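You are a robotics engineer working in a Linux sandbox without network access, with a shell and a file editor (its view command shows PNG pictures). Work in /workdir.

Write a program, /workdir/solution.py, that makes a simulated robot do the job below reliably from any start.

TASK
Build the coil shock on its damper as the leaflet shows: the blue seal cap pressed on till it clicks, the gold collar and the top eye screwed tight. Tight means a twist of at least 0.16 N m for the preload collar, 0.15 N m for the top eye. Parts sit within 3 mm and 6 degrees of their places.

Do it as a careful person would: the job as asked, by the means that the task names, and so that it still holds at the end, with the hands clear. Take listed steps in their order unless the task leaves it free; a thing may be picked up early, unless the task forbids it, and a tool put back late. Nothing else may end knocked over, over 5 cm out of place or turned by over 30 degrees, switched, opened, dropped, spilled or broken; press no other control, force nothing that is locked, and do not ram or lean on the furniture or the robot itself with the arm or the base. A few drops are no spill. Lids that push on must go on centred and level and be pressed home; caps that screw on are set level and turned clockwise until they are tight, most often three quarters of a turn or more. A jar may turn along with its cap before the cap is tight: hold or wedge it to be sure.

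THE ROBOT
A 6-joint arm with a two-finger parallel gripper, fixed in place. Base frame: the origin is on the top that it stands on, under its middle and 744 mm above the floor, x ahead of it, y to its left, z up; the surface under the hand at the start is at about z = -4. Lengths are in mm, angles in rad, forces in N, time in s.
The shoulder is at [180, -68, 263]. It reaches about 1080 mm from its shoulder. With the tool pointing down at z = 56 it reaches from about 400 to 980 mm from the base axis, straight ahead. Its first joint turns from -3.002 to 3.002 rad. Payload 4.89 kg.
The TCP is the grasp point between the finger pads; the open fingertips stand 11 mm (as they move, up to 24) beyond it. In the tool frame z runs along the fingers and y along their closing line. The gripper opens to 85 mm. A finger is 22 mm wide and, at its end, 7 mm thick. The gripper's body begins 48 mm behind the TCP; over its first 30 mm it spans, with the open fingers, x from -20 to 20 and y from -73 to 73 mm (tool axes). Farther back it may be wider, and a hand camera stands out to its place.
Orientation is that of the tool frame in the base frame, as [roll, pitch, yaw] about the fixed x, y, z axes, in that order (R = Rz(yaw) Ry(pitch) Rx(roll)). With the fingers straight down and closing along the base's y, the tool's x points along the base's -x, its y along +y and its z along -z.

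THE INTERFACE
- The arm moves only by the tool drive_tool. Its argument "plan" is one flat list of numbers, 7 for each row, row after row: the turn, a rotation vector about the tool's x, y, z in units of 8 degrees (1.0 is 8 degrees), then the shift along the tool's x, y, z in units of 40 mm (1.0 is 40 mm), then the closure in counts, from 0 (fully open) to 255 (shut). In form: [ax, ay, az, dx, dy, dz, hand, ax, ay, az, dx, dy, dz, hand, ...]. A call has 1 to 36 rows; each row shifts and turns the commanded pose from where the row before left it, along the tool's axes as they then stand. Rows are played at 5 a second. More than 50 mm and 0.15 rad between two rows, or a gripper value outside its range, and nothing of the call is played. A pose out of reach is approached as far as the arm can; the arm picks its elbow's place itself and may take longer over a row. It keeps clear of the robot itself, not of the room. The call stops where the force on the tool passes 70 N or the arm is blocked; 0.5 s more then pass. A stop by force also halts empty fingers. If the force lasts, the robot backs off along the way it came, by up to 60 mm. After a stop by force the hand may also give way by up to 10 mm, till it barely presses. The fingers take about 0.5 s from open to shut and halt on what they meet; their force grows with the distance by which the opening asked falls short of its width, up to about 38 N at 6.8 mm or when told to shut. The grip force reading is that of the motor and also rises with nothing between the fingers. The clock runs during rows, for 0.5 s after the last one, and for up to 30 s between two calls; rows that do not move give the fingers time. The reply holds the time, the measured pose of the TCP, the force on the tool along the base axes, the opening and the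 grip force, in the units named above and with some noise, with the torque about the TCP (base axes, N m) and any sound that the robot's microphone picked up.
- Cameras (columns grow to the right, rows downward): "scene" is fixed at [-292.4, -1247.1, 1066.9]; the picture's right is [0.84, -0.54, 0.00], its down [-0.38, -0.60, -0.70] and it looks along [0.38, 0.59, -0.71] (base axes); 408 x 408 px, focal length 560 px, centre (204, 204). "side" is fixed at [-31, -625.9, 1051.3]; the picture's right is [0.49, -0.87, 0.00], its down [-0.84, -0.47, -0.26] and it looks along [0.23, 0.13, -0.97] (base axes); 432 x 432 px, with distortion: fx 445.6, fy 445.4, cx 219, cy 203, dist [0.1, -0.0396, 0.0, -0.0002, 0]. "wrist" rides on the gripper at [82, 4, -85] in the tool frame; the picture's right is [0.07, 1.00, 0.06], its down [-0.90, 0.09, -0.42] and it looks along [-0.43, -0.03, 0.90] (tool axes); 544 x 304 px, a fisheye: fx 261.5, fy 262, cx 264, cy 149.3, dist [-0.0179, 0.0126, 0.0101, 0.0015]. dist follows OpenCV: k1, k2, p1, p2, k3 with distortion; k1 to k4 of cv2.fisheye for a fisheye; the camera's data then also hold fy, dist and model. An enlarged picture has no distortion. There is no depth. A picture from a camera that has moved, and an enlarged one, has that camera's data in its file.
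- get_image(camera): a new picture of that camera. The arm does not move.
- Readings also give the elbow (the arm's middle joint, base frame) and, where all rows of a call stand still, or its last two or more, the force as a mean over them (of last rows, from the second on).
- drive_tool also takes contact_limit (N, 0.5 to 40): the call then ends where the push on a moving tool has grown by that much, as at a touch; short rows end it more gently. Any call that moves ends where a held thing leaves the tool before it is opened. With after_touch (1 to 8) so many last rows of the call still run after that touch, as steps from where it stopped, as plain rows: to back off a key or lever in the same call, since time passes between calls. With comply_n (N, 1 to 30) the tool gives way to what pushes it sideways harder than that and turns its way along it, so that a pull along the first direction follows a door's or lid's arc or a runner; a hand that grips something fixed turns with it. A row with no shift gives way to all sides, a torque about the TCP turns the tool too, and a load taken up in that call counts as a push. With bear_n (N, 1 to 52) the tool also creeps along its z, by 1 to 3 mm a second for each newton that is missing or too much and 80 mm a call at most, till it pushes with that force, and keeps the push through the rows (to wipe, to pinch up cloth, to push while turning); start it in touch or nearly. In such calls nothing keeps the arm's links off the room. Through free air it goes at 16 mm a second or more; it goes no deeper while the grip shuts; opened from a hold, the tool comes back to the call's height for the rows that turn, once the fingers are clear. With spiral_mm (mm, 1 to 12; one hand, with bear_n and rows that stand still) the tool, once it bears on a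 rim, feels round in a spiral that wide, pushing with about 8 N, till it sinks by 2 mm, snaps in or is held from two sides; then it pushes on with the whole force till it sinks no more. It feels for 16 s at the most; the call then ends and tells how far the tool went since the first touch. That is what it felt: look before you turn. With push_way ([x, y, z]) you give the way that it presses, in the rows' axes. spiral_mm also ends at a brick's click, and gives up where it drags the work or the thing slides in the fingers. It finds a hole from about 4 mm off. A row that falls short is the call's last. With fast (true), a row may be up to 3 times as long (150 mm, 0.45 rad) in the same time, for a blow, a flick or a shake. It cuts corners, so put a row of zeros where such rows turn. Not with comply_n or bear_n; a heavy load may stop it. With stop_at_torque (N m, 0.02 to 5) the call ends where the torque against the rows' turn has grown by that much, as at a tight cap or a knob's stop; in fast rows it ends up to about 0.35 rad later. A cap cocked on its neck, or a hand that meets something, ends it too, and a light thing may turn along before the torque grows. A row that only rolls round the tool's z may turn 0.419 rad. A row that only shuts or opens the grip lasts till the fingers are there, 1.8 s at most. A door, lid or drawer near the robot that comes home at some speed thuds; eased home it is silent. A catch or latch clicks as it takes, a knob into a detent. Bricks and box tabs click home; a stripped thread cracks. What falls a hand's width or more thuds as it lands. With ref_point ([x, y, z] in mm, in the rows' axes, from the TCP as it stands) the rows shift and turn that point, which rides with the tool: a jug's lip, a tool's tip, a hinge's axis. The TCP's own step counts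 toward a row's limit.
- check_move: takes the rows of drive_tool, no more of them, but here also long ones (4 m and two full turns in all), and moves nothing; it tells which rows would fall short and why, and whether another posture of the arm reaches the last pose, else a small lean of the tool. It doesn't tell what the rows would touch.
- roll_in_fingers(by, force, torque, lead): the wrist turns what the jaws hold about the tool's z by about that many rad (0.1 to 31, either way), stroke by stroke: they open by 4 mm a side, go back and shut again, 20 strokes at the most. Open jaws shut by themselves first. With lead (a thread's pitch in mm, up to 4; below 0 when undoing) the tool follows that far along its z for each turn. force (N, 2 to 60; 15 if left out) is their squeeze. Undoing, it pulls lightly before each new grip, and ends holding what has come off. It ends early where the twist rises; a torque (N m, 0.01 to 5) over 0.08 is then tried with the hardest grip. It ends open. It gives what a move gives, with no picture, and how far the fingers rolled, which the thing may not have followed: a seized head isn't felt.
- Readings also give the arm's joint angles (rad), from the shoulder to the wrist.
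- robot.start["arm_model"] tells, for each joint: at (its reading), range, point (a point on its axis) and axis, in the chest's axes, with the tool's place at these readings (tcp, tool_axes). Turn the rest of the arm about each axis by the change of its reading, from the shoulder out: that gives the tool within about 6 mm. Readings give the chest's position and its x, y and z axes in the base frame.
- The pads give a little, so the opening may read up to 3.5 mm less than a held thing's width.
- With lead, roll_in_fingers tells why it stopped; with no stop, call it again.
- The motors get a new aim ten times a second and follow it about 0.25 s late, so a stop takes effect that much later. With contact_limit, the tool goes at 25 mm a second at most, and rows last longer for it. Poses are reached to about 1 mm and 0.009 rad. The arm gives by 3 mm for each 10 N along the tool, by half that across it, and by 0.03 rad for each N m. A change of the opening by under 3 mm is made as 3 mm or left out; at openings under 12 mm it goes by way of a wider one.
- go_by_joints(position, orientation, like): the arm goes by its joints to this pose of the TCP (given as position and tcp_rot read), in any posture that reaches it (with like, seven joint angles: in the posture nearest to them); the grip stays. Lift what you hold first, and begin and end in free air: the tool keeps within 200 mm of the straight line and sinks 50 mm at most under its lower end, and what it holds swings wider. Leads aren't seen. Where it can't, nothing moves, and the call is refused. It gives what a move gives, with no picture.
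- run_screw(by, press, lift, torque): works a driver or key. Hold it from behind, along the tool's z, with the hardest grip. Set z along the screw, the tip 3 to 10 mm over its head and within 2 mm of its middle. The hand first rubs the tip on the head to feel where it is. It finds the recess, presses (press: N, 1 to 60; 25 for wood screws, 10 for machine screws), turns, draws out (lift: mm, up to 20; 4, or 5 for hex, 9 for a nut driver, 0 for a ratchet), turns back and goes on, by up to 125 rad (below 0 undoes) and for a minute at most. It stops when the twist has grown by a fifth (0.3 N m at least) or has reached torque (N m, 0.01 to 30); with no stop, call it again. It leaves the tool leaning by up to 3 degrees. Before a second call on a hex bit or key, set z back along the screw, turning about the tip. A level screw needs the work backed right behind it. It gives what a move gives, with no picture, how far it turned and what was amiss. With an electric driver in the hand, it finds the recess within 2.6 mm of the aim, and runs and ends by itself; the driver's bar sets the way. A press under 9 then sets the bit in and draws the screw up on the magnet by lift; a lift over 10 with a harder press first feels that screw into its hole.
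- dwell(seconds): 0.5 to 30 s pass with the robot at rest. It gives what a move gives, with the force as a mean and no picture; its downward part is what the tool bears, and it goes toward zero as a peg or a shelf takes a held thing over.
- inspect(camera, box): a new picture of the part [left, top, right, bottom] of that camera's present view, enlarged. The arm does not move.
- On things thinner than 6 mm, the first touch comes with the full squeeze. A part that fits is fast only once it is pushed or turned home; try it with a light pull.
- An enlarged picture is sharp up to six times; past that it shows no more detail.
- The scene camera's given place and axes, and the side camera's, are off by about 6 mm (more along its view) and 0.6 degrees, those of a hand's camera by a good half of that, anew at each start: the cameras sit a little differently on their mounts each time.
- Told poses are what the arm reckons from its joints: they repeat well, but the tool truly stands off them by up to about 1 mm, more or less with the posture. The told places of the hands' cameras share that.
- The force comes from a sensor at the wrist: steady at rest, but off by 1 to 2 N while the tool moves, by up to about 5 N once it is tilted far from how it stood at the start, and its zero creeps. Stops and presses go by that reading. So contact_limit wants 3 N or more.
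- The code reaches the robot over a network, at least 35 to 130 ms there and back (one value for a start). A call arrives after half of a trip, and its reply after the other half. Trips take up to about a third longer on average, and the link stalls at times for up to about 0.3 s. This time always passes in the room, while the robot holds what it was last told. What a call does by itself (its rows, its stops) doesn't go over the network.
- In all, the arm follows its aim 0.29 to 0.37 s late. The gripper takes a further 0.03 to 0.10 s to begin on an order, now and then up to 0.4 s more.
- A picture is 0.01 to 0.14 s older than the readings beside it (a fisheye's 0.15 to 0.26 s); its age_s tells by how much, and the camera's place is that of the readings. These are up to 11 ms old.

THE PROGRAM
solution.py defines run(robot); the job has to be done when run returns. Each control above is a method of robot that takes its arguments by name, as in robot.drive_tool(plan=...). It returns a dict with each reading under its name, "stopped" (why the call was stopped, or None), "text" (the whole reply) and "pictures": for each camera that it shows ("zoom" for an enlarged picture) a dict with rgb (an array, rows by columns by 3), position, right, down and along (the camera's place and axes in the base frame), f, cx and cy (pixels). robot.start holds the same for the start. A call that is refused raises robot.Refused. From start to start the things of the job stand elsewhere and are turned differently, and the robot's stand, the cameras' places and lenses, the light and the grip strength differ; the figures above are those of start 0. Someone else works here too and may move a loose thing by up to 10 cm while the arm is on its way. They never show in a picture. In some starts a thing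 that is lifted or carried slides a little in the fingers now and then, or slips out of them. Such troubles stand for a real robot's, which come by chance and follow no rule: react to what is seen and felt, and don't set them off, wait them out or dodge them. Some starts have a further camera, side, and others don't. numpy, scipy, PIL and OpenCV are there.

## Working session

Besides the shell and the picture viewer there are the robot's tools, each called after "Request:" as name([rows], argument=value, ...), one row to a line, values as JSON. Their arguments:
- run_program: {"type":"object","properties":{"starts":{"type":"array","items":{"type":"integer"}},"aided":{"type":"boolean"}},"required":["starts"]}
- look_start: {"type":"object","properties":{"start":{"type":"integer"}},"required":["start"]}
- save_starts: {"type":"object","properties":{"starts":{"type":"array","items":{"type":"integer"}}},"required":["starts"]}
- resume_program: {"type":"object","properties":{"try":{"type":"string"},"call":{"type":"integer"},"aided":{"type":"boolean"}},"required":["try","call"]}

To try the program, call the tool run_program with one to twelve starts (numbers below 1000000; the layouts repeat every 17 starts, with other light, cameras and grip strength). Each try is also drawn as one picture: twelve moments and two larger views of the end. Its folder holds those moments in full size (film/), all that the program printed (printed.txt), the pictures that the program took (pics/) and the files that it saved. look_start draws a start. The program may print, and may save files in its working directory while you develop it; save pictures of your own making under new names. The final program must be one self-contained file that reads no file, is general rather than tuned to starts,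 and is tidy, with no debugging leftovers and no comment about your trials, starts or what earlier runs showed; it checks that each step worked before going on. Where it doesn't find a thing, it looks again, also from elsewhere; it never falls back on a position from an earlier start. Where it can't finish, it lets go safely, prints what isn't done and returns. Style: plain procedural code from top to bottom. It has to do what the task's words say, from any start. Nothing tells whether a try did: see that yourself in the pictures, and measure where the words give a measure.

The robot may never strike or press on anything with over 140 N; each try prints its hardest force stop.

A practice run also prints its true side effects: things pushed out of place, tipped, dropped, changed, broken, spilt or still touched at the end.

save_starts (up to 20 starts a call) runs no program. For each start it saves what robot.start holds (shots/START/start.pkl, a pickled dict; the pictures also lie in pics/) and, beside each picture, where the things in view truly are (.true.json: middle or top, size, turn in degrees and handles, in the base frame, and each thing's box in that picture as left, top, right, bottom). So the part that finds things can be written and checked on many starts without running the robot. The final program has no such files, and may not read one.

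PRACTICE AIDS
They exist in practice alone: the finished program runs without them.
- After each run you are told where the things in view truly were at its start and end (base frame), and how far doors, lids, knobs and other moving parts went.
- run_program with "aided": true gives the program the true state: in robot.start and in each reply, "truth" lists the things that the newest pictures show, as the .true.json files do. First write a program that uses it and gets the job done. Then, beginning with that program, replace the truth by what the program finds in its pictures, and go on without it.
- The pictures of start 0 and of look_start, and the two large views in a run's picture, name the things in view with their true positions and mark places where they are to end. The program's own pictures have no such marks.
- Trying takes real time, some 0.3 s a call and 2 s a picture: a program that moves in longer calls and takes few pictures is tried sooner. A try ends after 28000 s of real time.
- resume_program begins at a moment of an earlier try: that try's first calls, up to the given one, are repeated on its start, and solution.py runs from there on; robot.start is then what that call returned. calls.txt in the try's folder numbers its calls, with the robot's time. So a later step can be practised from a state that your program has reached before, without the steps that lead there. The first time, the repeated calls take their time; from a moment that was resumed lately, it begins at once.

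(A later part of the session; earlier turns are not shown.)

Request:
run_program(starts=[59,67,72,73,74,75,80,81,82,83,85,79], aided=true)

```text
start 59: the program ran to its end; ended at 1653 s after 1148 calls; force stops 0; side effects: none; picture: runs/036_start59/film.png
truly, at the start (base frame, mm): shock damper middle [253.0, -465.0, 92.0], turned 122.0 degrees; thrust washer middle [363.0, -325.0, 21.0], turned 69.0 degrees; spring seat middle [393.0, -740.0, 20.0], turned 124.0 degrees; bump washer middle [241.0, -723.0, 21.0], turned 107.0 degrees; bump stop middle [346.0, -237.0, 17.0], turned -72.0 degrees; dust sleeve middle [336.0, -786.0, 39.0], turned 14.0 degrees; coil spring middle [486.0, -165.0, 22.0], turned 100.0 degrees; spring retainer middle [197.0, -246.0, 12.0], turned -156.0 degrees; rebound ring middle [369.0, -783.0, 12.0], turned -50.0 degrees; preload collar middle [255.0, -583.0, 13.0], turned -31.0 degrees; seal cap middle [368.0, -182.0, 13.0], turned -67.0 degrees; top eye middle [345.0, -600.0, 17.0], turned 53.0 degrees; shock leaflet middle [586.0, -433.0, 131.0], turned -90.0 degrees; spring board middle [296.0, -264.0, 11.0], turned -96.0 degrees; wiping cloth middle [303.0, 27.0, 19.0], its own corners [[333.0, 56.0, -1.0], [379.0, -17.0, -1.0], [233.0, -36.0, 0.0], [255.0, 149.0, -1.0]], 29% lying open
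truly, at the end (base frame, mm): shock damper middle [246.0, -468.0, 92.0], turned 114.0 degrees; thrust washer middle [246.0, -469.0, 79.0], turned 73.0 degrees; spring seat middle [245.0, -468.0, 84.0], turned -2.0 degrees; bump washer middle [246.0, -468.0, 115.0], turned 179.0 degrees; bump stop middle [246.0, -468.0, 125.0], turned -91.0 degrees; dust sleeve middle [245.0, -468.0, 120.0], turned 66.0 degrees; coil spring middle [245.0, -468.0, 123.0], turned 36.0 degrees; spring retainer middle [246.0, -469.0, 164.0], turned 165.0 degrees; rebound ring middle [246.0, -468.0, 173.0], turned 4.0 degrees; preload collar middle [246.0, -468.0, 72.0], turned 127.0 degrees; seal cap middle [246.0, -468.0, 109.0], turned -32.0 degrees; top eye middle [246.0, -468.0, 196.0], turned -37.0 degrees; collar board middle [325.0, -678.0, 11.0], turned -97.0 degrees; shock leaflet middle [586.0, -433.0, 131.0], turned -90.0 degrees; spring board middle [296.0, -264.0, 11.0], turned -96.0 degrees
Trouble: the thrust washer sat fast on its peg.
The coil shock is built.
t 1653.3 calls 1148 real 2284 cpu 118

start 67: the program ran to its end; ended at 1659 s after 1098 calls; force stops 0; side effects: none; picture: runs/036_start67/film.png
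truly, at the start (base frame, mm): shock damper middle [192.0, -404.0, 95.0], turned -97.0 degrees; thrust washer middle [353.0, -266.0, 20.0], turned -107.0 degrees; spring seat middle [261.0, -694.0, 20.0], turned 33.0 degrees; bump washer middle [108.0, -676.0, 20.0], turned -107.0 degrees; bump stop middle [365.0, -120.0, 17.0], turned -164.0 degrees; dust sleeve middle [126.0, -567.0, 40.0], turned -24.0 degrees; coil spring middle [303.0, -168.0, 50.0], turned 172.0 degrees; spring retainer middle [358.0, -338.0, 5.0], turned 58.0 degrees; rebound ring middle [85.0, -491.0, 4.0], turned 89.0 degrees; preload collar middle [166.0, -725.0, 13.0], turned -158.0 degrees; seal cap middle [397.0, -130.0, 13.0], turned -12.0 degrees; top eye middle [276.0, -605.0, 17.0], turned 86.0 degrees
truly, at the end (base frame, mm): shock damper middle [193.0, -404.0, 95.0], turned -97.0 degrees; thrust washer middle [192.0, -404.0, 81.0], turned -100.0 degrees; spring seat middle [192.0, -404.0, 87.0], turned -9.0 degrees; bump washer middle [193.0, -404.0, 118.0], turned -121.0 degrees; bump stop middle [192.0, -404.0, 129.0], turned 83.0 degrees; dust sleeve middle [193.0, -404.0, 123.0], turned -16.0 degrees; coil spring middle [192.0, -404.0, 127.0], turned 131.0 degrees; spring retainer middle [192.0, -404.0, 169.0], turned 103.0 degrees; rebound ring middle [193.0, -404.0, 178.0], turned 103.0 degrees; preload collar middle [193.0, -404.0, 75.0], turned 158.0 degrees; seal cap middle [193.0, -404.0, 112.0], turned -36.0 degrees; top eye middle [193.0, -404.0, 202.0], turned 151.0 degrees; collar board middle [192.0, -635.0, 11.0], turned -96.0 degrees; shock leaflet middle [521.0, -412.0, 132.0], turned -94.0 degrees; spring board middle [286.0, -204.0, 11.0], turned -98.0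 degrees
Trouble: the fingers met something beside the spring retainer.
Trouble: the rebound ring left the fingers.
The coil shock is built.
t 1659.1 calls 1098 real 2049 cpu 119

start 72: the program ran to its end; ended at 1469 s after 953 calls; force stops 0; side effects: none; picture: runs/036_start72/film.png
truly, at the start (base frame, mm): shock damper middle [291.0, 554.0, 91.0], turned -151.0 degrees; thrust washer middle [160.0, 337.0, 13.0], turned 97.0 degrees; spring seat middle [120.0, 779.0, 14.0], turned -44.0 degrees; bump washer middle [264.0, 846.0, 14.0], turned -70.0 degrees; bump stop middle [221.0, 232.0, 11.0], turned -98.0 degrees; dust sleeve middle [109.0, 654.0, 25.0], turned 141.0 degrees; coil spring middle [307.0, 157.0, 36.0], turned 63.0 degrees; spring retainer middle [265.0, 361.0, 6.0], turned 120.0 degrees; rebound ring middle [210.0, 771.0, 6.0], turned 99.0 degrees; preload collar middle [213.0, 853.0, 7.0], turned 60.0 degrees; seal cap middle [360.0, 371.0, 3.0], turned 98.0 degrees; top eye middle [328.0, 752.0, 11.0], turned -96.0 degrees; teal club shirt middle [73.0, 1012.0, 28.0], its own corners (two of the hem, then the upper outer ends) [[16.0, 981.0, -6.0], [61.0, 1034.0, -6.0], [180.0, 1013.0, -6.0], [101.0, 976.0, -6.0]], the middle of its top edge [91.0, 992.0, 70.0], 17% lying open
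truly, at the end (base frame, mm): shock damper middle [290.0, 556.0, 91.0], turned -154.0 degrees; thrust washer middle [289.0, 556.0, 77.0], turned 38.0 degrees; spring seat middle [289.0, 556.0, 82.0], turned -24.0 degrees; bump washer middle [290.0, 556.0, 114.0], turned -42.0 degrees; bump stop middle [290.0, 556.0, 125.0], turned -94.0 degrees; dust sleeve middle [290.0, 556.0, 119.0], turned 125.0 degrees; coil spring middle [290.0, 556.0, 123.0], turned 105.0 degrees; spring retainer middle [290.0, 557.0, 166.0], turned 117.0 degrees; rebound ring middle [290.0, 556.0, 175.0], turned 85.0 degrees; preload collar middle [290.0, 556.0, 70.0], turned -14.0 degrees; seal cap middle [290.0, 556.0, 108.0], turned -26.0 degrees; top eye middle [290.0, 556.0, 199.0], turned -61.0 degrees; collar board middle [210.0, 769.0, 5.0], turned 116.0 degrees; shock leaflet middle [-48.0, 412.0, 126.0], turned 100.0 degrees; spring board middle [234.0, 312.0, 5.0], turned 97.0 degrees
The coil shock is built.
t 1468.7 calls 953 real 1945 cpu 101

start 73: the program ran to its end; ended at 1669 s after 1104 calls; force stops 0; side effects: none; picture: runs/036_start73/film.png
truly, at the start (base frame, mm): shock damper middle [227.0, -552.0, 87.0], turned -124.0 degrees; thrust washer middle [344.0, -368.0, 17.0], turned 83.0 degrees; spring seat middle [92.0, -694.0, 8.0], turned 57.0 degrees; bump washer middle [82.0, -765.0, 17.0], turned 69.0 degrees; bump stop middle [198.0, -216.0, 12.0], turned 45.0 degrees; dust sleeve middle [279.0, -698.0, 34.0], turned -114.0 degrees; coil spring middle [208.0, -273.0, 44.0], turned 154.0 degrees; spring retainer middle [240.0, -822.0, 16.0], turned -26.0 degrees; rebound ring middle [84.0, -610.0, 3.0], turned -11.0 degrees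; preload collar middle [361.0, -265.0, 9.0], turned 153.0 degrees; seal cap middle [385.0, -364.0, 8.0], turned -78.0 degrees; top eye middle [184.0, -835.0, 13.0], turned -150.0 degrees; collar board middle [180.0, -749.0, 6.0], turned -110.0 degrees
truly, at the end (base frame, mm): shock damper middle [226.0, -550.0, 87.0], turned -155.0 degrees; thrust washer middle [227.0, -550.0, 74.0], turned 157.0 degrees; spring seat middle [227.0, -550.0, 79.0], turned 40.0 degrees; bump washer middle [226.0, -550.0, 110.0], turned 20.0 degrees; bump stop middle [226.0, -549.0, 120.0], turned -54.0 degrees; dust sleeve middle [226.0, -550.0, 115.0], turned -109.0 degrees; coil spring middle [226.0, -550.0, 118.0], turned 144.0 degrees; spring retainer middle [226.0, -550.0, 159.0], turned 27.0 degrees; rebound ring middle [226.0, -549.0, 168.0], turned -68.0 degrees; preload collar middle [226.0, -550.0, 67.0], turned -26.0 degrees; seal cap middle [226.0, -550.0, 104.0], turned 20.0 degrees; top eye middle [226.0, -550.0, 191.0], turned -119.0 degrees; collar board middle [186.0, -746.0, 6.0], turned -113.0 degrees; shock leaflet middle [527.0, -515.0, 127.0], turned -106.0 degrees; spring board middle [269.0, -311.0, 6.0], turned -96.0 degrees
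Trouble: the spring retainer sat fast on its peg.
Trouble: the spring retainer sat fast on its peg.
Trouble: the fingers met something beside the rebound ring.
The coil shock is built.
t 1669.3 calls 1104 real 2103 cpu 93

start 74: the program ran to its end; ended at 1489 s after 976 calls; force stops 0; side effects: none; picture: runs/036_start74/film.png
truly, at the start (base frame, mm): shock damper middle [344.0, -452.0, 87.0], turned -114.0 degrees; thrust washer middle [402.0, -289.0, 15.0], turned 100.0 degrees; spring seat middle [463.0, -706.0, 14.0], turned -16.0 degrees; bump washer middle [305.0, -698.0, 15.0], turned 97.0 degrees; bump stop middle [257.0, -188.0, 11.0], turned 63.0 degrees; dust sleeve middle [401.0, -624.0, 33.0], turned -161.0 degrees; coil spring middle [365.0, -169.0, 43.0], turned -15.0 degrees; spring retainer middle [447.0, -311.0, 6.0], turned -171.0 degrees; rebound ring middle [338.0, -620.0, 6.0], turned -121.0 degrees; preload collar middle [300.0, -652.0, 7.0], turned -5.0 degrees; seal cap middle [326.0, -246.0, 7.0], turned -55.0 degrees; top eye middle [527.0, -637.0, 6.0], turned 100.0 degrees; shock leaflet middle [631.0, -331.0, 126.0], turned -75.0 degrees; spring board middle [317.0, -258.0, 5.0], turned -78.0 degrees
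truly, at the end (base frame, mm): shock damper middle [349.0, -459.0, 87.0], turned -117.0 degrees; thrust washer middle [349.0, -459.0, 73.0], turned 86.0 degrees; spring seat middle [349.0, -458.0, 79.0], turned 81.0 degrees; bump washer middle [349.0, -459.0, 110.0], turned 168.0 degrees; bump stop middle [348.0, -458.0, 120.0], turned 67.0 degrees; dust sleeve middle [349.0, -458.0, 114.0], turned -164.0 degrees; coil spring middle [348.0, -458.0, 118.0], turned -46.0 degrees; spring retainer middle [349.0, -459.0, 159.0], turned 163.0 degrees; rebound ring middle [349.0, -459.0, 168.0], turned -122.0 degrees; preload collar middle [349.0, -459.0, 67.0], turned -156.0 degrees; seal cap middle [349.0, -459.0, 104.0], turned -79.0 degrees; top eye middle [349.0, -459.0, 191.0], turned -4.0 degrees; collar board middle [389.0, -653.0, 5.0], turned -93.0 degrees; spring board middle [317.0, -258.0, 5.0], turned -78.0 degrees; shock leaflet middle [631.0, -331.0, 126.0], turned -75.0 degrees
The coil shock is built.
t 1488.9 calls 976 real 1925 cpu 87

start 75: the program ran to its end; ended at 1590 s after 1154 calls; force stops 0; side effects: none; picture: runs/036_start75/film.png
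truly, at the start (base frame, mm): shock damper middle [327.0, -380.0, 87.0], turned -125.0 degrees; thrust washer middle [449.0, -213.0, 14.0], turned -89.0 degrees; spring seat middle [474.0, -118.0, 4.0], turned -11.0 degrees; bump washer middle [375.0, -667.0, 14.0], turned 109.0 degrees; bump stop middle [319.0, -227.0, 9.0], turned -96.0 degrees; dust sleeve middle [334.0, -529.0, 32.0], turned -20.0 degrees; coil spring middle [342.0, -117.0, 42.0], turned -148.0 degrees; spring retainer middle [519.0, -600.0, 13.0], turned -105.0 degrees; rebound ring middle [396.0, -212.0, 4.0], turned -59.0 degrees; preload collar middle [474.0, -653.0, 6.0], turned 114.0 degrees; seal cap middle [343.0, -640.0, 5.0], turned -11.0 degrees; top eye middle [413.0, -582.0, 10.0], turned 72.0 degrees
truly, at the end (base frame, mm): shock damper middle [339.0, -374.0, 87.0], turned -132.0 degrees; thrust washer middle [338.0, -375.0, 73.0], turned -100.0 degrees; spring seat middle [339.0, -375.0, 79.0], turned 50.0 degrees; bump washer middle [338.0, -375.0, 111.0], turned 178.0 degrees; bump stop middle [339.0, -375.0, 121.0], turned -148.0 degrees; dust sleeve middle [338.0, -375.0, 116.0], turned -13.0 degrees; coil spring middle [339.0, -376.0, 120.0], turned 112.0 degrees; spring retainer middle [338.0, -375.0, 162.0], turned -93.0 degrees; rebound ring middle [338.0, -374.0, 172.0], turned -81.0 degrees; preload collar middle [339.0, -374.0, 67.0], turned -129.0 degrees; seal cap middle [339.0, -374.0, 105.0], turned -17.0 degrees; top eye middle [339.0, -374.0, 195.0], turned -24.0 degrees; collar board middle [428.0, -586.0, 3.0], turned -65.0 degrees; spring board middle [369.0, -165.0, 3.0], turned -87.0 degrees
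Trouble: the coil spring left the fingers.
Trouble: the coil spring left the fingers.
Trouble: the spring retainer sat fast on its peg.
Trouble: the spring retainer sat fast on its peg.
The coil shock is built.
t 1589.9 calls 1154 real 1949 cpu 85

start 80: the program ran to its end; ended at 1791 s after 1170 calls; force stops 0; side effects: none; picture: runs/036_start80/film.png
truly, at the start (base frame, mm): shock damper middle [295.0, -469.0, 90.0], turned -84.0 degrees; thrust washer middle [420.0, -267.0, 18.0], turned 112.0 degrees; spring seat middle [316.0, -266.0, 9.0], turned 16.0 degrees; bump washer middle [213.0, -748.0, 18.0], turned -86.0 degrees; bump stop middle [212.0, -268.0, 14.0], turned -107.0 degrees; dust sleeve middle [346.0, -783.0, 36.0], turned 16.0 degrees; coil spring middle [357.0, -160.0, 46.0], turned -59.0 degrees; spring retainer middle [246.0, -784.0, 9.0], turned -79.0 degrees; rebound ring middle [308.0, -625.0, 9.0], turned 105.0 degrees; preload collar middle [387.0, -738.0, 19.0], turned -162.0 degrees; seal cap middle [267.0, -295.0, 9.0], turned -9.0 degrees; top eye middle [190.0, -642.0, 14.0], turned -106.0 degrees
truly, at the end (base frame, mm): shock damper middle [310.0, -462.0, 90.0], turned -93.0 degrees; thrust washer middle [310.0, -462.0, 76.0], turned 111.0 degrees; spring seat middle [309.0, -459.0, 101.0], turned -8.0 degrees; bump washer middle [213.0, -748.0, 18.0], turned -86.0 degrees; bump stop middle [212.0, -268.0, 14.0], turned -106.0 degrees; dust sleeve middle [346.0, -783.0, 36.0], turned 16.0 degrees; coil spring middle [357.0, -160.0, 46.0], turned -59.0 degrees; spring retainer middle [246.0, -784.0, 9.0], turned -79.0 degrees; rebound ring middle [308.0, -625.0, 9.0], turned 105.0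 degrees; preload collar middle [310.0, -462.0, 70.0], turned -157.0 degrees; seal cap middle [267.0, -295.0, 9.0], turned -9.0 degrees; top eye middle [191.0, -641.0, 14.0], turned -106.0 degrees; shock leaflet middle [619.0, -375.0, 127.0], turned -92.0 degrees; collar board middle [300.0, -691.0, 8.0], turned -86.0 degrees; spring board middle [337.0, -212.0, 8.0], turned -92.0 degrees
Trouble: the spring seat left the fingers.
Trouble: the fingers missed the spring seat on the damper.
Trouble: the spring seat left the fingers.
Trouble: the fingers missed the spring seat on the damper.
Trouble: the fingers missed the spring seat on the damper.
Trouble: the fingers missed the spring seat on the damper.
Trouble: the fingers missed the spring seat on the damper.
Trouble: the fingers missed the spring seat on the damper.
Trouble: the fingers missed the spring seat on the damper.
Trouble: the fingers missed the spring seat on the damper.
Trouble: the fingers missed the spring seat on the damper.
Trouble: the fingers missed the spring seat on the damper.
Not fitted: spring seat, seal cap, bump washer, bump stop, dust sleeve, coil spring, spring retainer, rebound ring, top eye.
t 1790.5 calls 1170 real 1554 cpu 155

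start 81: the program ran to its end; ended at 1581 s after 1092 calls; force stops 0; side effects: none; picture: runs/036_start81/film.png
truly, at the start (base frame, mm): shock damper middle [465.0, -312.0, 89.0], turned -63.0 degrees; thrust washer middle [449.0, -152.0, 19.0], turned 116.0 degrees; spring seat middle [540.0, -607.0, 19.0], turned -97.0 degrees; bump washer middle [388.0, -599.0, 19.0], turned 85.0 degrees; bump stop middle [351.0, -79.0, 15.0], turned -159.0 degrees; dust sleeve middle [375.0, -521.0, 36.0], turned -95.0 degrees; coil spring middle [300.0, -146.0, 46.0], turned -5.0 degrees; spring retainer middle [455.0, -567.0, 10.0], turned -119.0 degrees; rebound ring middle [421.0, -617.0, 10.0], turned -161.0 degrees; preload collar middle [371.0, -148.0, 11.0], turned -168.0 degrees; seal cap middle [505.0, -134.0, 1.0], turned -123.0 degrees; top eye middle [561.0, -541.0, 15.0], turned -82.0 degrees; collar board middle [468.0, -552.0, 9.0], turned -93.0 degrees
truly, at the end (base frame, mm): shock damper middle [464.0, -310.0, 89.0], turned -65.0 degrees; thrust washer middle [464.0, -309.0, 76.0], turned 111.0 degrees; spring seat middle [463.0, -310.0, 81.0], turned 6.0 degrees; bump washer middle [464.0, -310.0, 111.0], turned 77.0 degrees; bump stop middle [464.0, -310.0, 121.0], turned -178.0 degrees; dust sleeve middle [463.0, -310.0, 116.0], turned -79.0 degrees; coil spring middle [463.0, -310.0, 120.0], turned -12.0 degrees; spring retainer middle [463.0, -310.0, 160.0], turned -80.0 degrees; rebound ring middle [464.0, -310.0, 169.0], turned 146.0 degrees; preload collar middle [464.0, -310.0, 69.0], turned -105.0 degrees; seal cap middle [464.0, -310.0, 105.0], turned -5.0 degrees; top eye middle [464.0, -310.0, 191.0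], turned 153.0 degrees; shock leaflet middle [680.0, -143.0, 129.0], turned -78.0 degrees; collar board middle [468.0, -552.0, 9.0], turned -93.0 degrees; spring board middle [365.0, -120.0, 9.0], turned -76.0 degrees
Trouble: the fingers met something above the seal cap.
The coil shock is built.
t 1580.5 calls 1092 real 2174 cpu 98

start 82: the program ran to its end; ended at 1517 s after 1071 calls; force stops 0; side effects: none; picture: runs/036_start82/film.png
truly, at the start (base frame, mm): shock damper middle [136.0, -519.0, 87.0], turned -16.0 degrees; thrust washer middle [294.0, -379.0, 13.0], turned 79.0 degrees; spring seat middle [60.0, -819.0, 4.0], turned 7.0 degrees; bump washer middle [70.0, -767.0, 13.0], turned -109.0 degrees; bump stop middle [145.0, -324.0, 9.0], turned -144.0 degrees; dust sleeve middle [200.0, -627.0, 31.0], turned 173.0 degrees; coil spring middle [238.0, -227.0, 41.0], turned -3.0 degrees; spring retainer middle [223.0, -408.0, 4.0], turned -28.0 degrees; rebound ring middle [54.0, -685.0, 4.0], turned 85.0 degrees; preload collar middle [245.0, -777.0, 13.0], turned 175.0 degrees; seal cap middle [341.0, -239.0, 5.0], turned -161.0 degrees; top eye middle [129.0, -830.0, 6.0], turned 28.0 degrees; collar board middle [163.0, -719.0, 3.0], turned -93.0 degrees; spring board middle [220.0, -312.0, 3.0], turned -100.0 degrees
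truly, at the end (base frame, mm): shock damper middle [146.0, -517.0, 87.0], turned -25.0 degrees; thrust washer middle [146.0, -517.0, 73.0], turned 62.0 degrees; spring seat middle [146.0, -517.0, 78.0], turned 105.0 degrees; bump washer middle [146.0, -517.0, 110.0], turned -18.0 degrees; bump stop middle [146.0, -517.0, 120.0], turned -169.0 degrees; dust sleeve middle [146.0, -517.0, 115.0], turned 166.0 degrees; coil spring middle [146.0, -517.0, 118.0], turned -37.0 degrees; spring retainer middle [146.0, -517.0, 160.0], turned -47.0 degrees; rebound ring middle [146.0, -517.0, 170.0], turned 89.0 degrees; preload collar middle [146.0, -517.0, 66.0], turned 137.0 degrees; seal cap middle [146.0, -517.0, 104.0], turned -175.0 degrees; top eye middle [146.0, -517.0, 193.0], turned -36.0 degrees; collar board middle [164.0, -719.0, 3.0], turned -93.0 degrees; shock leaflet middle [526.0, -532.0, 124.0], turned -102.0 degrees; spring board middle [220.0, -312.0, 3.0], turned -100.0 degrees
The coil shock is built.
t 1516.8 calls 1071 real 1964 cpu 85

start 83: the program ran to its end; ended at 1500 s after 1031 calls; force stops 0; side effects: none; picture: runs/036_start83/film.png
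truly, at the start (base frame, mm): shock damper middle [346.0, -319.0, 90.0], turned -73.0 degrees; thrust washer middle [413.0, -164.0, 14.0], turned 76.0 degrees; spring seat middle [449.0, -565.0, 14.0], turned 136.0 degrees; bump washer middle [287.0, -607.0, 14.0], turned -83.0 degrees; bump stop middle [348.0, -197.0, 11.0], turned 1.0 degrees; dust sleeve middle [250.0, -511.0, 34.0], turned 101.0 degrees; coil spring middle [448.0, -30.0, 44.0], turned 9.0 degrees; spring retainer middle [346.0, -75.0, 6.0], turned -44.0 degrees; rebound ring middle [462.0, -480.0, 6.0], turned -39.0 degrees; preload collar middle [350.0, -620.0, 7.0], turned -96.0 degrees; seal cap middle [394.0, -206.0, 7.0], turned -103.0 degrees; top eye middle [444.0, -647.0, 5.0], turned -134.0 degrees; shock leaflet middle [635.0, -258.0, 126.0], turned -90.0 degrees; spring board middle [334.0, -106.0, 5.0], turned -93.0 degrees
truly, at the end (base frame, mm): shock damper middle [352.0, -313.0, 90.0], turned -81.0 degrees; thrust washer middle [351.0, -313.0, 76.0], turned 167.0 degrees; spring seat middle [352.0, -314.0, 82.0], turned 109.0 degrees; bump washer middle [352.0, -313.0, 114.0], turned -63.0 degrees; bump stop middle [352.0, -314.0, 124.0], turned -85.0 degrees; dust sleeve middle [352.0, -314.0, 119.0], turned 121.0 degrees; coil spring middle [352.0, -314.0, 123.0], turned -26.0 degrees; spring retainer middle [352.0, -313.0, 165.0], turned -80.0 degrees; rebound ring middle [351.0, -314.0, 174.0], turned -65.0 degrees; preload collar middle [352.0, -313.0, 69.0], turned -24.0 degrees; seal cap middle [352.0, -313.0, 107.0], turned 178.0 degrees; top eye middle [352.0, -313.0, 198.0], turned -159.0 degrees; collar board middle [357.0, -533.0, 5.0], turned -75.0 degrees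; shock leaflet middle [635.0, -258.0, 126.0], turned -90.0 degrees; spring board middle [334.0, -106.0, 5.0], turned -93.0 degrees
The coil shock is built.
t 1499.6 calls 1031 real 1992 cpu 113

start 85: the program ran to its end; ended at 1666 s after 1169 calls; force stops 0; side effects: none; picture: runs/036_start85/film.png
truly, at the start (base frame, mm): shock damper middle [215.0, -451.0, 89.0], turned 175.0 degrees; thrust washer middle [354.0, -357.0, 17.0], turned -104.0 degrees; spring seat middle [311.0, -749.0, 17.0], turned -48.0 degrees; bump washer middle [145.0, -740.0, 17.0], turned 99.0 degrees; bump stop middle [396.0, -422.0, 9.0], turned 38.0 degrees; dust sleeve middle [303.0, -620.0, 36.0], turned 52.0 degrees; coil spring middle [292.0, -231.0, 45.0], turned -177.0 degrees; spring retainer middle [300.0, -347.0, 9.0], turned -177.0 degrees; rebound ring middle [219.0, -275.0, 9.0], turned -123.0 degrees; preload collar middle [248.0, -620.0, 10.0], turned 1.0 degrees; seal cap middle [109.0, -730.0, 10.0], turned -2.0 degrees; top eye middle [166.0, -622.0, 14.0], turned 29.0 degrees; spring board middle [281.0, -298.0, 8.0], turned -98.0 degrees; shock leaflet middle [567.0, -488.0, 129.0], turned -102.0 degrees; wiping cloth middle [322.0, -6.0, 16.0], its own corners [[355.0, 18.0, -3.0], [390.0, -60.0, -3.0], [243.0, -59.0, -3.0], [290.0, 121.0, -3.0]], 29% lying open
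truly, at the end (base frame, mm): shock damper middle [220.0, -449.0, 89.0], turned 172.0 degrees; thrust washer middle [219.0, -449.0, 75.0], turned -115.0 degrees; spring seat middle [219.0, -449.0, 81.0], turned 31.0 degrees; bump washer middle [219.0, -449.0, 111.0], turned 46.0 degrees; bump stop middle [219.0, -449.0, 121.0], turned -122.0 degrees; dust sleeve middle [219.0, -449.0, 116.0], turned 54.0 degrees; coil spring middle [219.0, -448.0, 120.0], turned 158.0 degrees; spring retainer middle [219.0, -449.0, 160.0], turned 142.0 degrees; rebound ring middle [219.0, -449.0, 169.0], turned -145.0 degrees; preload collar middle [220.0, -449.0, 69.0], turned -67.0 degrees; seal cap middle [220.0, -449.0, 105.0], turned 112.0 degrees; top eye middle [219.0, -449.0, 191.0], turned 109.0 degrees; collar board middle [233.0, -697.0, 8.0], turned -93.0 degrees; shock leaflet middle [567.0, -488.0, 129.0], turned -102.0 degrees; spring board middle [281.0, -298.0, 8.0], turned -98.0 degrees
The coil shock is built.
t 1665.5 calls 1169 real 2047 cpu 82

start 79: the program ran to its end; ended at 1451 s after 994 calls; force stops 0; side effects: none; picture: runs/036_start79/film.png
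truly, at the start (base frame, mm): shock damper middle [395.0, -361.0, 93.0], turned 8.0 degrees; thrust washer middle [490.0, -164.0, 17.0], turned -96.0 degrees; spring seat middle [551.0, -595.0, 17.0], turned -145.0 degrees; bump washer middle [383.0, -634.0, 17.0], turned 122.0 degrees; bump stop middle [392.0, -139.0, 13.0], turned -17.0 degrees; dust sleeve middle [570.0, -507.0, 36.0], turned -122.0 degrees; coil spring middle [338.0, -197.0, 47.0], turned 28.0 degrees; spring retainer middle [398.0, -218.0, 9.0], turned -81.0 degrees; rebound ring middle [440.0, -594.0, 9.0], turned -148.0 degrees; preload collar middle [420.0, -540.0, 10.0], turned -27.0 degrees; seal cap middle [338.0, -81.0, 9.0], turned 21.0 degrees; top eye middle [494.0, -454.0, 9.0], turned 132.0 degrees; collar board middle [459.0, -568.0, 7.0], turned -77.0 degrees
truly, at the end (base frame, mm): shock damper middle [394.0, -360.0, 93.0], turned 7.0 degrees; thrust washer middle [394.0, -360.0, 79.0], turned -91.0 degrees; spring seat middle [394.0, -360.0, 84.0], turned -78.0 degrees; bump washer middle [394.0, -360.0, 117.0], turned -165.0 degrees; bump stop middle [394.0, -360.0, 127.0], turned -39.0 degrees; dust sleeve middle [393.0, -360.0, 122.0], turned -126.0 degrees; coil spring middle [394.0, -360.0, 126.0], turned 12.0 degrees; spring retainer middle [394.0, -360.0, 169.0], turned -97.0 degrees; rebound ring middle [394.0, -360.0, 178.0], turned -120.0 degrees; preload collar middle [394.0, -360.0, 72.0], turned 98.0 degrees; seal cap middle [394.0, -360.0, 110.0], turned -9.0 degrees; top eye middle [394.0, -360.0, 202.0], turned -60.0 degrees; collar board middle [459.0, -568.0, 7.0], turned -77.0 degrees; shock leaflet middle [701.0, -265.0, 127.0], turned -84.0 degrees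; spring board middle [399.0, -134.0, 7.0], turned -80.0 degrees
The coil shock is built.
t 1451.2 calls 994 real 1911 cpu 92
```

```bash
cd /workdir; awk '/INSTALL 2/{f=1} f' runs/036_start80/log.txt | grep " sink \|bear_down\|} sight\|>>>\| ! \|} lower\|} press\|sight_rod ->" | sed 's/  */ /g;s/stopped in row [0-9]*: the force on the tool changed.*commanded po//' | cut -c1-180 | head -32; for s in 73 75 80; do echo == $s; awk '/INSTALL 0/{f=1} /INSTALL 1 /{f=0} f' runs/036_start$s/log.txt | grep "twist_felt\| twist \|} wring\|torque grew\| sight_collar " | awk '/fit sight_collar/{printf "%s %s %s ",$5,$6,$7;next} /sight_collar/{printf "h%s: ",$NF;next} /twist_felt/{printf "%s ",$NF;next} /torque grew/{printf "STOP ";next} /wring/{print "W";next} {print "|",$8,$10}' | cut -c1-170; done
```

```text
 731 #475 } sight_held -> <[-11. 0.1 22.6] ax[0.81, 0.0, -0.59] score=0.78 f073> head 0 lean 54 gap 33.7
 735 #478 ! stopped in row 5: the held thing left the tool; the commanded pose is now the measured one [ 310.6 -476.1 203.3] [-1.6, -0.9, 0.9] 25.5
 735 #478 >>> Trouble: the spring seat left the fingers.
 760 #498 } sight_on_damper -> <[ 305.4 -466. 74.3] ax[0.18, -0.02, 0.98] score=0.71 height=76.22 f081> TRUE [309.0, -463.0, 103.0] yaw -35.0 tilt 35
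 786 #510 ! s [ 312.3 -476.6 113.9] [0.9, 1.4, 1.6] 38.1
 786 #510 sink [-11. 0. 23.3] 76.62 1 -> False [1.6 0.5] z 92.9
 787 #511 bear_down 6 4 -> None {} [ 312.4 -476.6 113.9] [4.5, 2.7, 4.6] {}
 793 #514 } press_home -> None head 0 lean 54 gap 48.3
 813 #531 } sight_on_damper -> <[ 305.9 -465.7 101.3] ax[0.25, 0.16, 0.96] score=0.79 height=102.53 f087> TRUE [305.0, -465.0, 101.0] yaw -34.0 tilt 17
 831 #541 >>> Trouble: the fingers missed the spring seat on the damper.
 858 #561 } sight_on_damper -> <[ 306.1 -465.7 101.2] ax[0.26, 0.13, 0.96] score=0.80 height=102.48 f093> TRUE [305.0, -465.0, 101.0] yaw -34.0 tilt 17
 887 #575 ! s [ 312. -475.4 126.5] [3.0, 0.7, 1.3] 30.9
 887 #575 sink [-14.5 0.1 24.7] 98.00 0.60 -> False [1.4 0.7] z 101.6
 888 #576 ! s [ 311.9 -475.3 126.5] [3.2, 0.6, 1.3] 30.9
 888 #576 sink [-14.5 0.1 24.7] 98.00 0.60 -> False [1.3 0.8] z 101.6
 905 #577 bear_down 4 2 -> None {'spiral_mm': 2} [ 316.2 -474.9 208.6] [-1.2, -0.4, 0.8] {'the tool went since the first touch': [4.4, 0.6, 82.3]}
 905 #577 } lower_onto_rod -> False landed 101.7 F [-1.2, -0.4, 0.8]
 908 #579 } lower_again -> None head 2 lean 54 gap 37.7
 963 #624 } sight_on_damper -> <[ 311.8 -462.8 97.9] ax[0.09, 0.55, 0.83] score=0.63 height=99.22 f106> TRUE [313.0, -459.0, 103.0] yaw -22.0 tilt 35
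 963 #624 } sight_on_damper -> <[ 311.8 -462.8 97.9] ax[0.09, 0.55, 0.83] score=0.63 height=99.22 f106> TRUE [313.0, -459.0, 103.0] yaw -22.0 tilt 35
 981 #633 ! stopped in row 2: the held thing left the tool; the commanded pose is now the measured one [ 321.8 -463.4 122.2] [-1.7, -6.4, 0.7] 30.3
 981 #633 >>> Trouble: the spring seat left the fingers.
 1008 #653 } sight_on_damper -> <[ 309.8 -462.5 92.8] ax[-0.0, 0.0, 1.0] score=0.57 height=94.24 f111> TRUE [309.0, -458.0, 103.0] yaw -3.0 tilt 35
 1031 #665 ! s [ 315.5 -473.2 125. ] [-1.3, -0.3, 0.8] 32.6
 1031 #665 sink [-11. 0. 23.3] 94.64 1 -> False [-0.3 0.2] z 103.7
 1033 #666 bear_down 6 4 -> None {} [ 315.6 -473.4 123.9] [-1.7, -0.3, 5.1] {}
 1037 #669 } press_home -> None head -0 lean 54 gap 45.6
 1058 #686 } sight_on_damper -> <[ 310.1 -462.4 94.6] ax[0.0, 0.0, 1.0] score=0.56 height=96.04 f117> TRUE [309.0, -459.0, 102.0] yaw -6.0 tilt 26
 1075 #696 >>> Trouble: the fingers missed the spring seat on the damper.
 1102 #716 } sight_on_damper -> <[ 310.2 -462.7 93.4] ax[-0.08, 0.17, 0.98] score=0.63 height=94.88 f124> TRUE [309.0, -459.0, 102.0] yaw -6.0 tilt 26
 1124 #727 ! s [ 316.3 -473.2 127.9] [-1.6, 0.0, 1.5] 32.3
 1124 #727 sink [-11. 0. 23.3] 95.28 1 -> False [0.4 0.1] z 106.5
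== 73
-0.06 0.07 0.33 0.28 -0.04 -0.29 -0.09 | True -89
<[ 228.3 -551.6 h77.72: 0.07 0.04 0.04 0.33 0.12 -0.06 -0.22 -0.15 | True -93
<[ 228.5 -551.6 h76.75: 0.14 0.06 0.13 0.34 0.30 0.04 -0.26 -0.13 | True -93
<[ 228.3 -551.4 h75.82: 0.15 0.07 0.20 0.31 0.13 -0.08 -0.25 -0.21 | True -94
<[ 228.4 -550.9 h74.23: 0.21 0.20 0.13 0.13 0.20 0.33 0.36 0.36 0.26 0.16 -0.05 -0.15 -0.24 -0.16 -0.11 | True -93
<[ 227.9 -550. h74.45: 0.09 0.10 0.20 0.17 0.23 0.33 0.36 0.32 0.25 0.17 -0.09 -0.06 -0.08 -0.30 -0.22 | True -93
<[ 227.7 -548.6 h73.17: 0.14 0.20 0.11 0.08 0.29 0.29 0.39 0.29 0.27 0.38 0.51 0.74 0.17 -0.19 -0.20 | True -93
<[ 226.9 -549.7 h72.80: 0.06 STOP | False 103
0.17 0.43 0.28 0.26 0.38 0.40 0.32 0.60 0.04 W
0.09 0.39 0.76 0.12 W
== 75
-0.25 -0.08 0.12 0.18 0.05 -0.09 -0.19 -0.24 | True -121
<[ 328.1 -379.9 h78.39: -0.37 -0.25 -0.11 0.08 0.23 0.12 -0.08 -0.20 -0.19 | True -119
<[ 329.4 -378.9 h76.47: -0.37 -0.28 -0.13 0.18 0.20 0.08 -0.01 -0.22 -0.22 | True -118
<[ 330.9 -378.1 h76.43: -0.32 -0.28 -0.04 0.08 0.24 0.16 -0.09 -0.17 -0.15 | True -119
<[ 333.3 -376.6 h75.00: -0.33 -0.32 -0.28 -0.16 -0.10 -0.05 0.15 0.23 0.15 0.20 0.10 0.07 -0.11 -0.16 -0.24 -0.21 | True -119
<[ 335.4 -375.5 h74.05: -0.33 -0.29 -0.11 -0.21 -0.05 0.03 0.20 0.27 0.19 0.23 0.15 -0.13 -0.13 -0.20 -0.14 -0.29 | True -119
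<[ 337. -375.1 h73.41: -0.34 -0.30 -0.19 -0.15 0.02 0.11 0.16 0.21 0.23 0.18 0.40 0.28 STOP | False -61
-0.03 0.34 -0.13 W
-0.15 0.71 -0.14 W
== 80
0.02 -0.22 -0.21 -0.14 0.03 0.06 0.15 | True -104
<[ 296. -469.5 h79.28: 0.32 0.06 -0.18 -0.22 -0.18 0.05 0.12 0.08 0.11 | True -109
<[ 298. -468.7 h78.72: 0.31 0.06 -0.13 -0.19 -0.11 0.05 0.13 0.12 0.09 | True -108
<[ 298.6 -467.5 h77.62: 0.17 0.09 -0.14 -0.21 -0.15 0.00 0.11 0.09 0.15 | True -108
<[ 298.9 -467.3 h77.08: 0.16 0.04 -0.14 -0.21 -0.13 0.02 0.11 0.14 0.14 | True -114
<[ 302.7 -467. h75.56: 0.18 -0.01 -0.17 -0.22 -0.13 0.03 0.16 0.14 0.13 | True -114
<[ 302.7 -467.2 h75.57: 0.17 0.03 -0.13 -0.22 -0.14 0.09 0.12 0.12 0.20 | True -118
<[ 304. -466.6 h73.53: 0.20 0.15 0.03 -0.11 -0.19 -0.27 -0.27 -0.22 0.04 STOP | False -25
-0.14 0.53 -0.10 W
-0.18 0.62 -0.15 W
```

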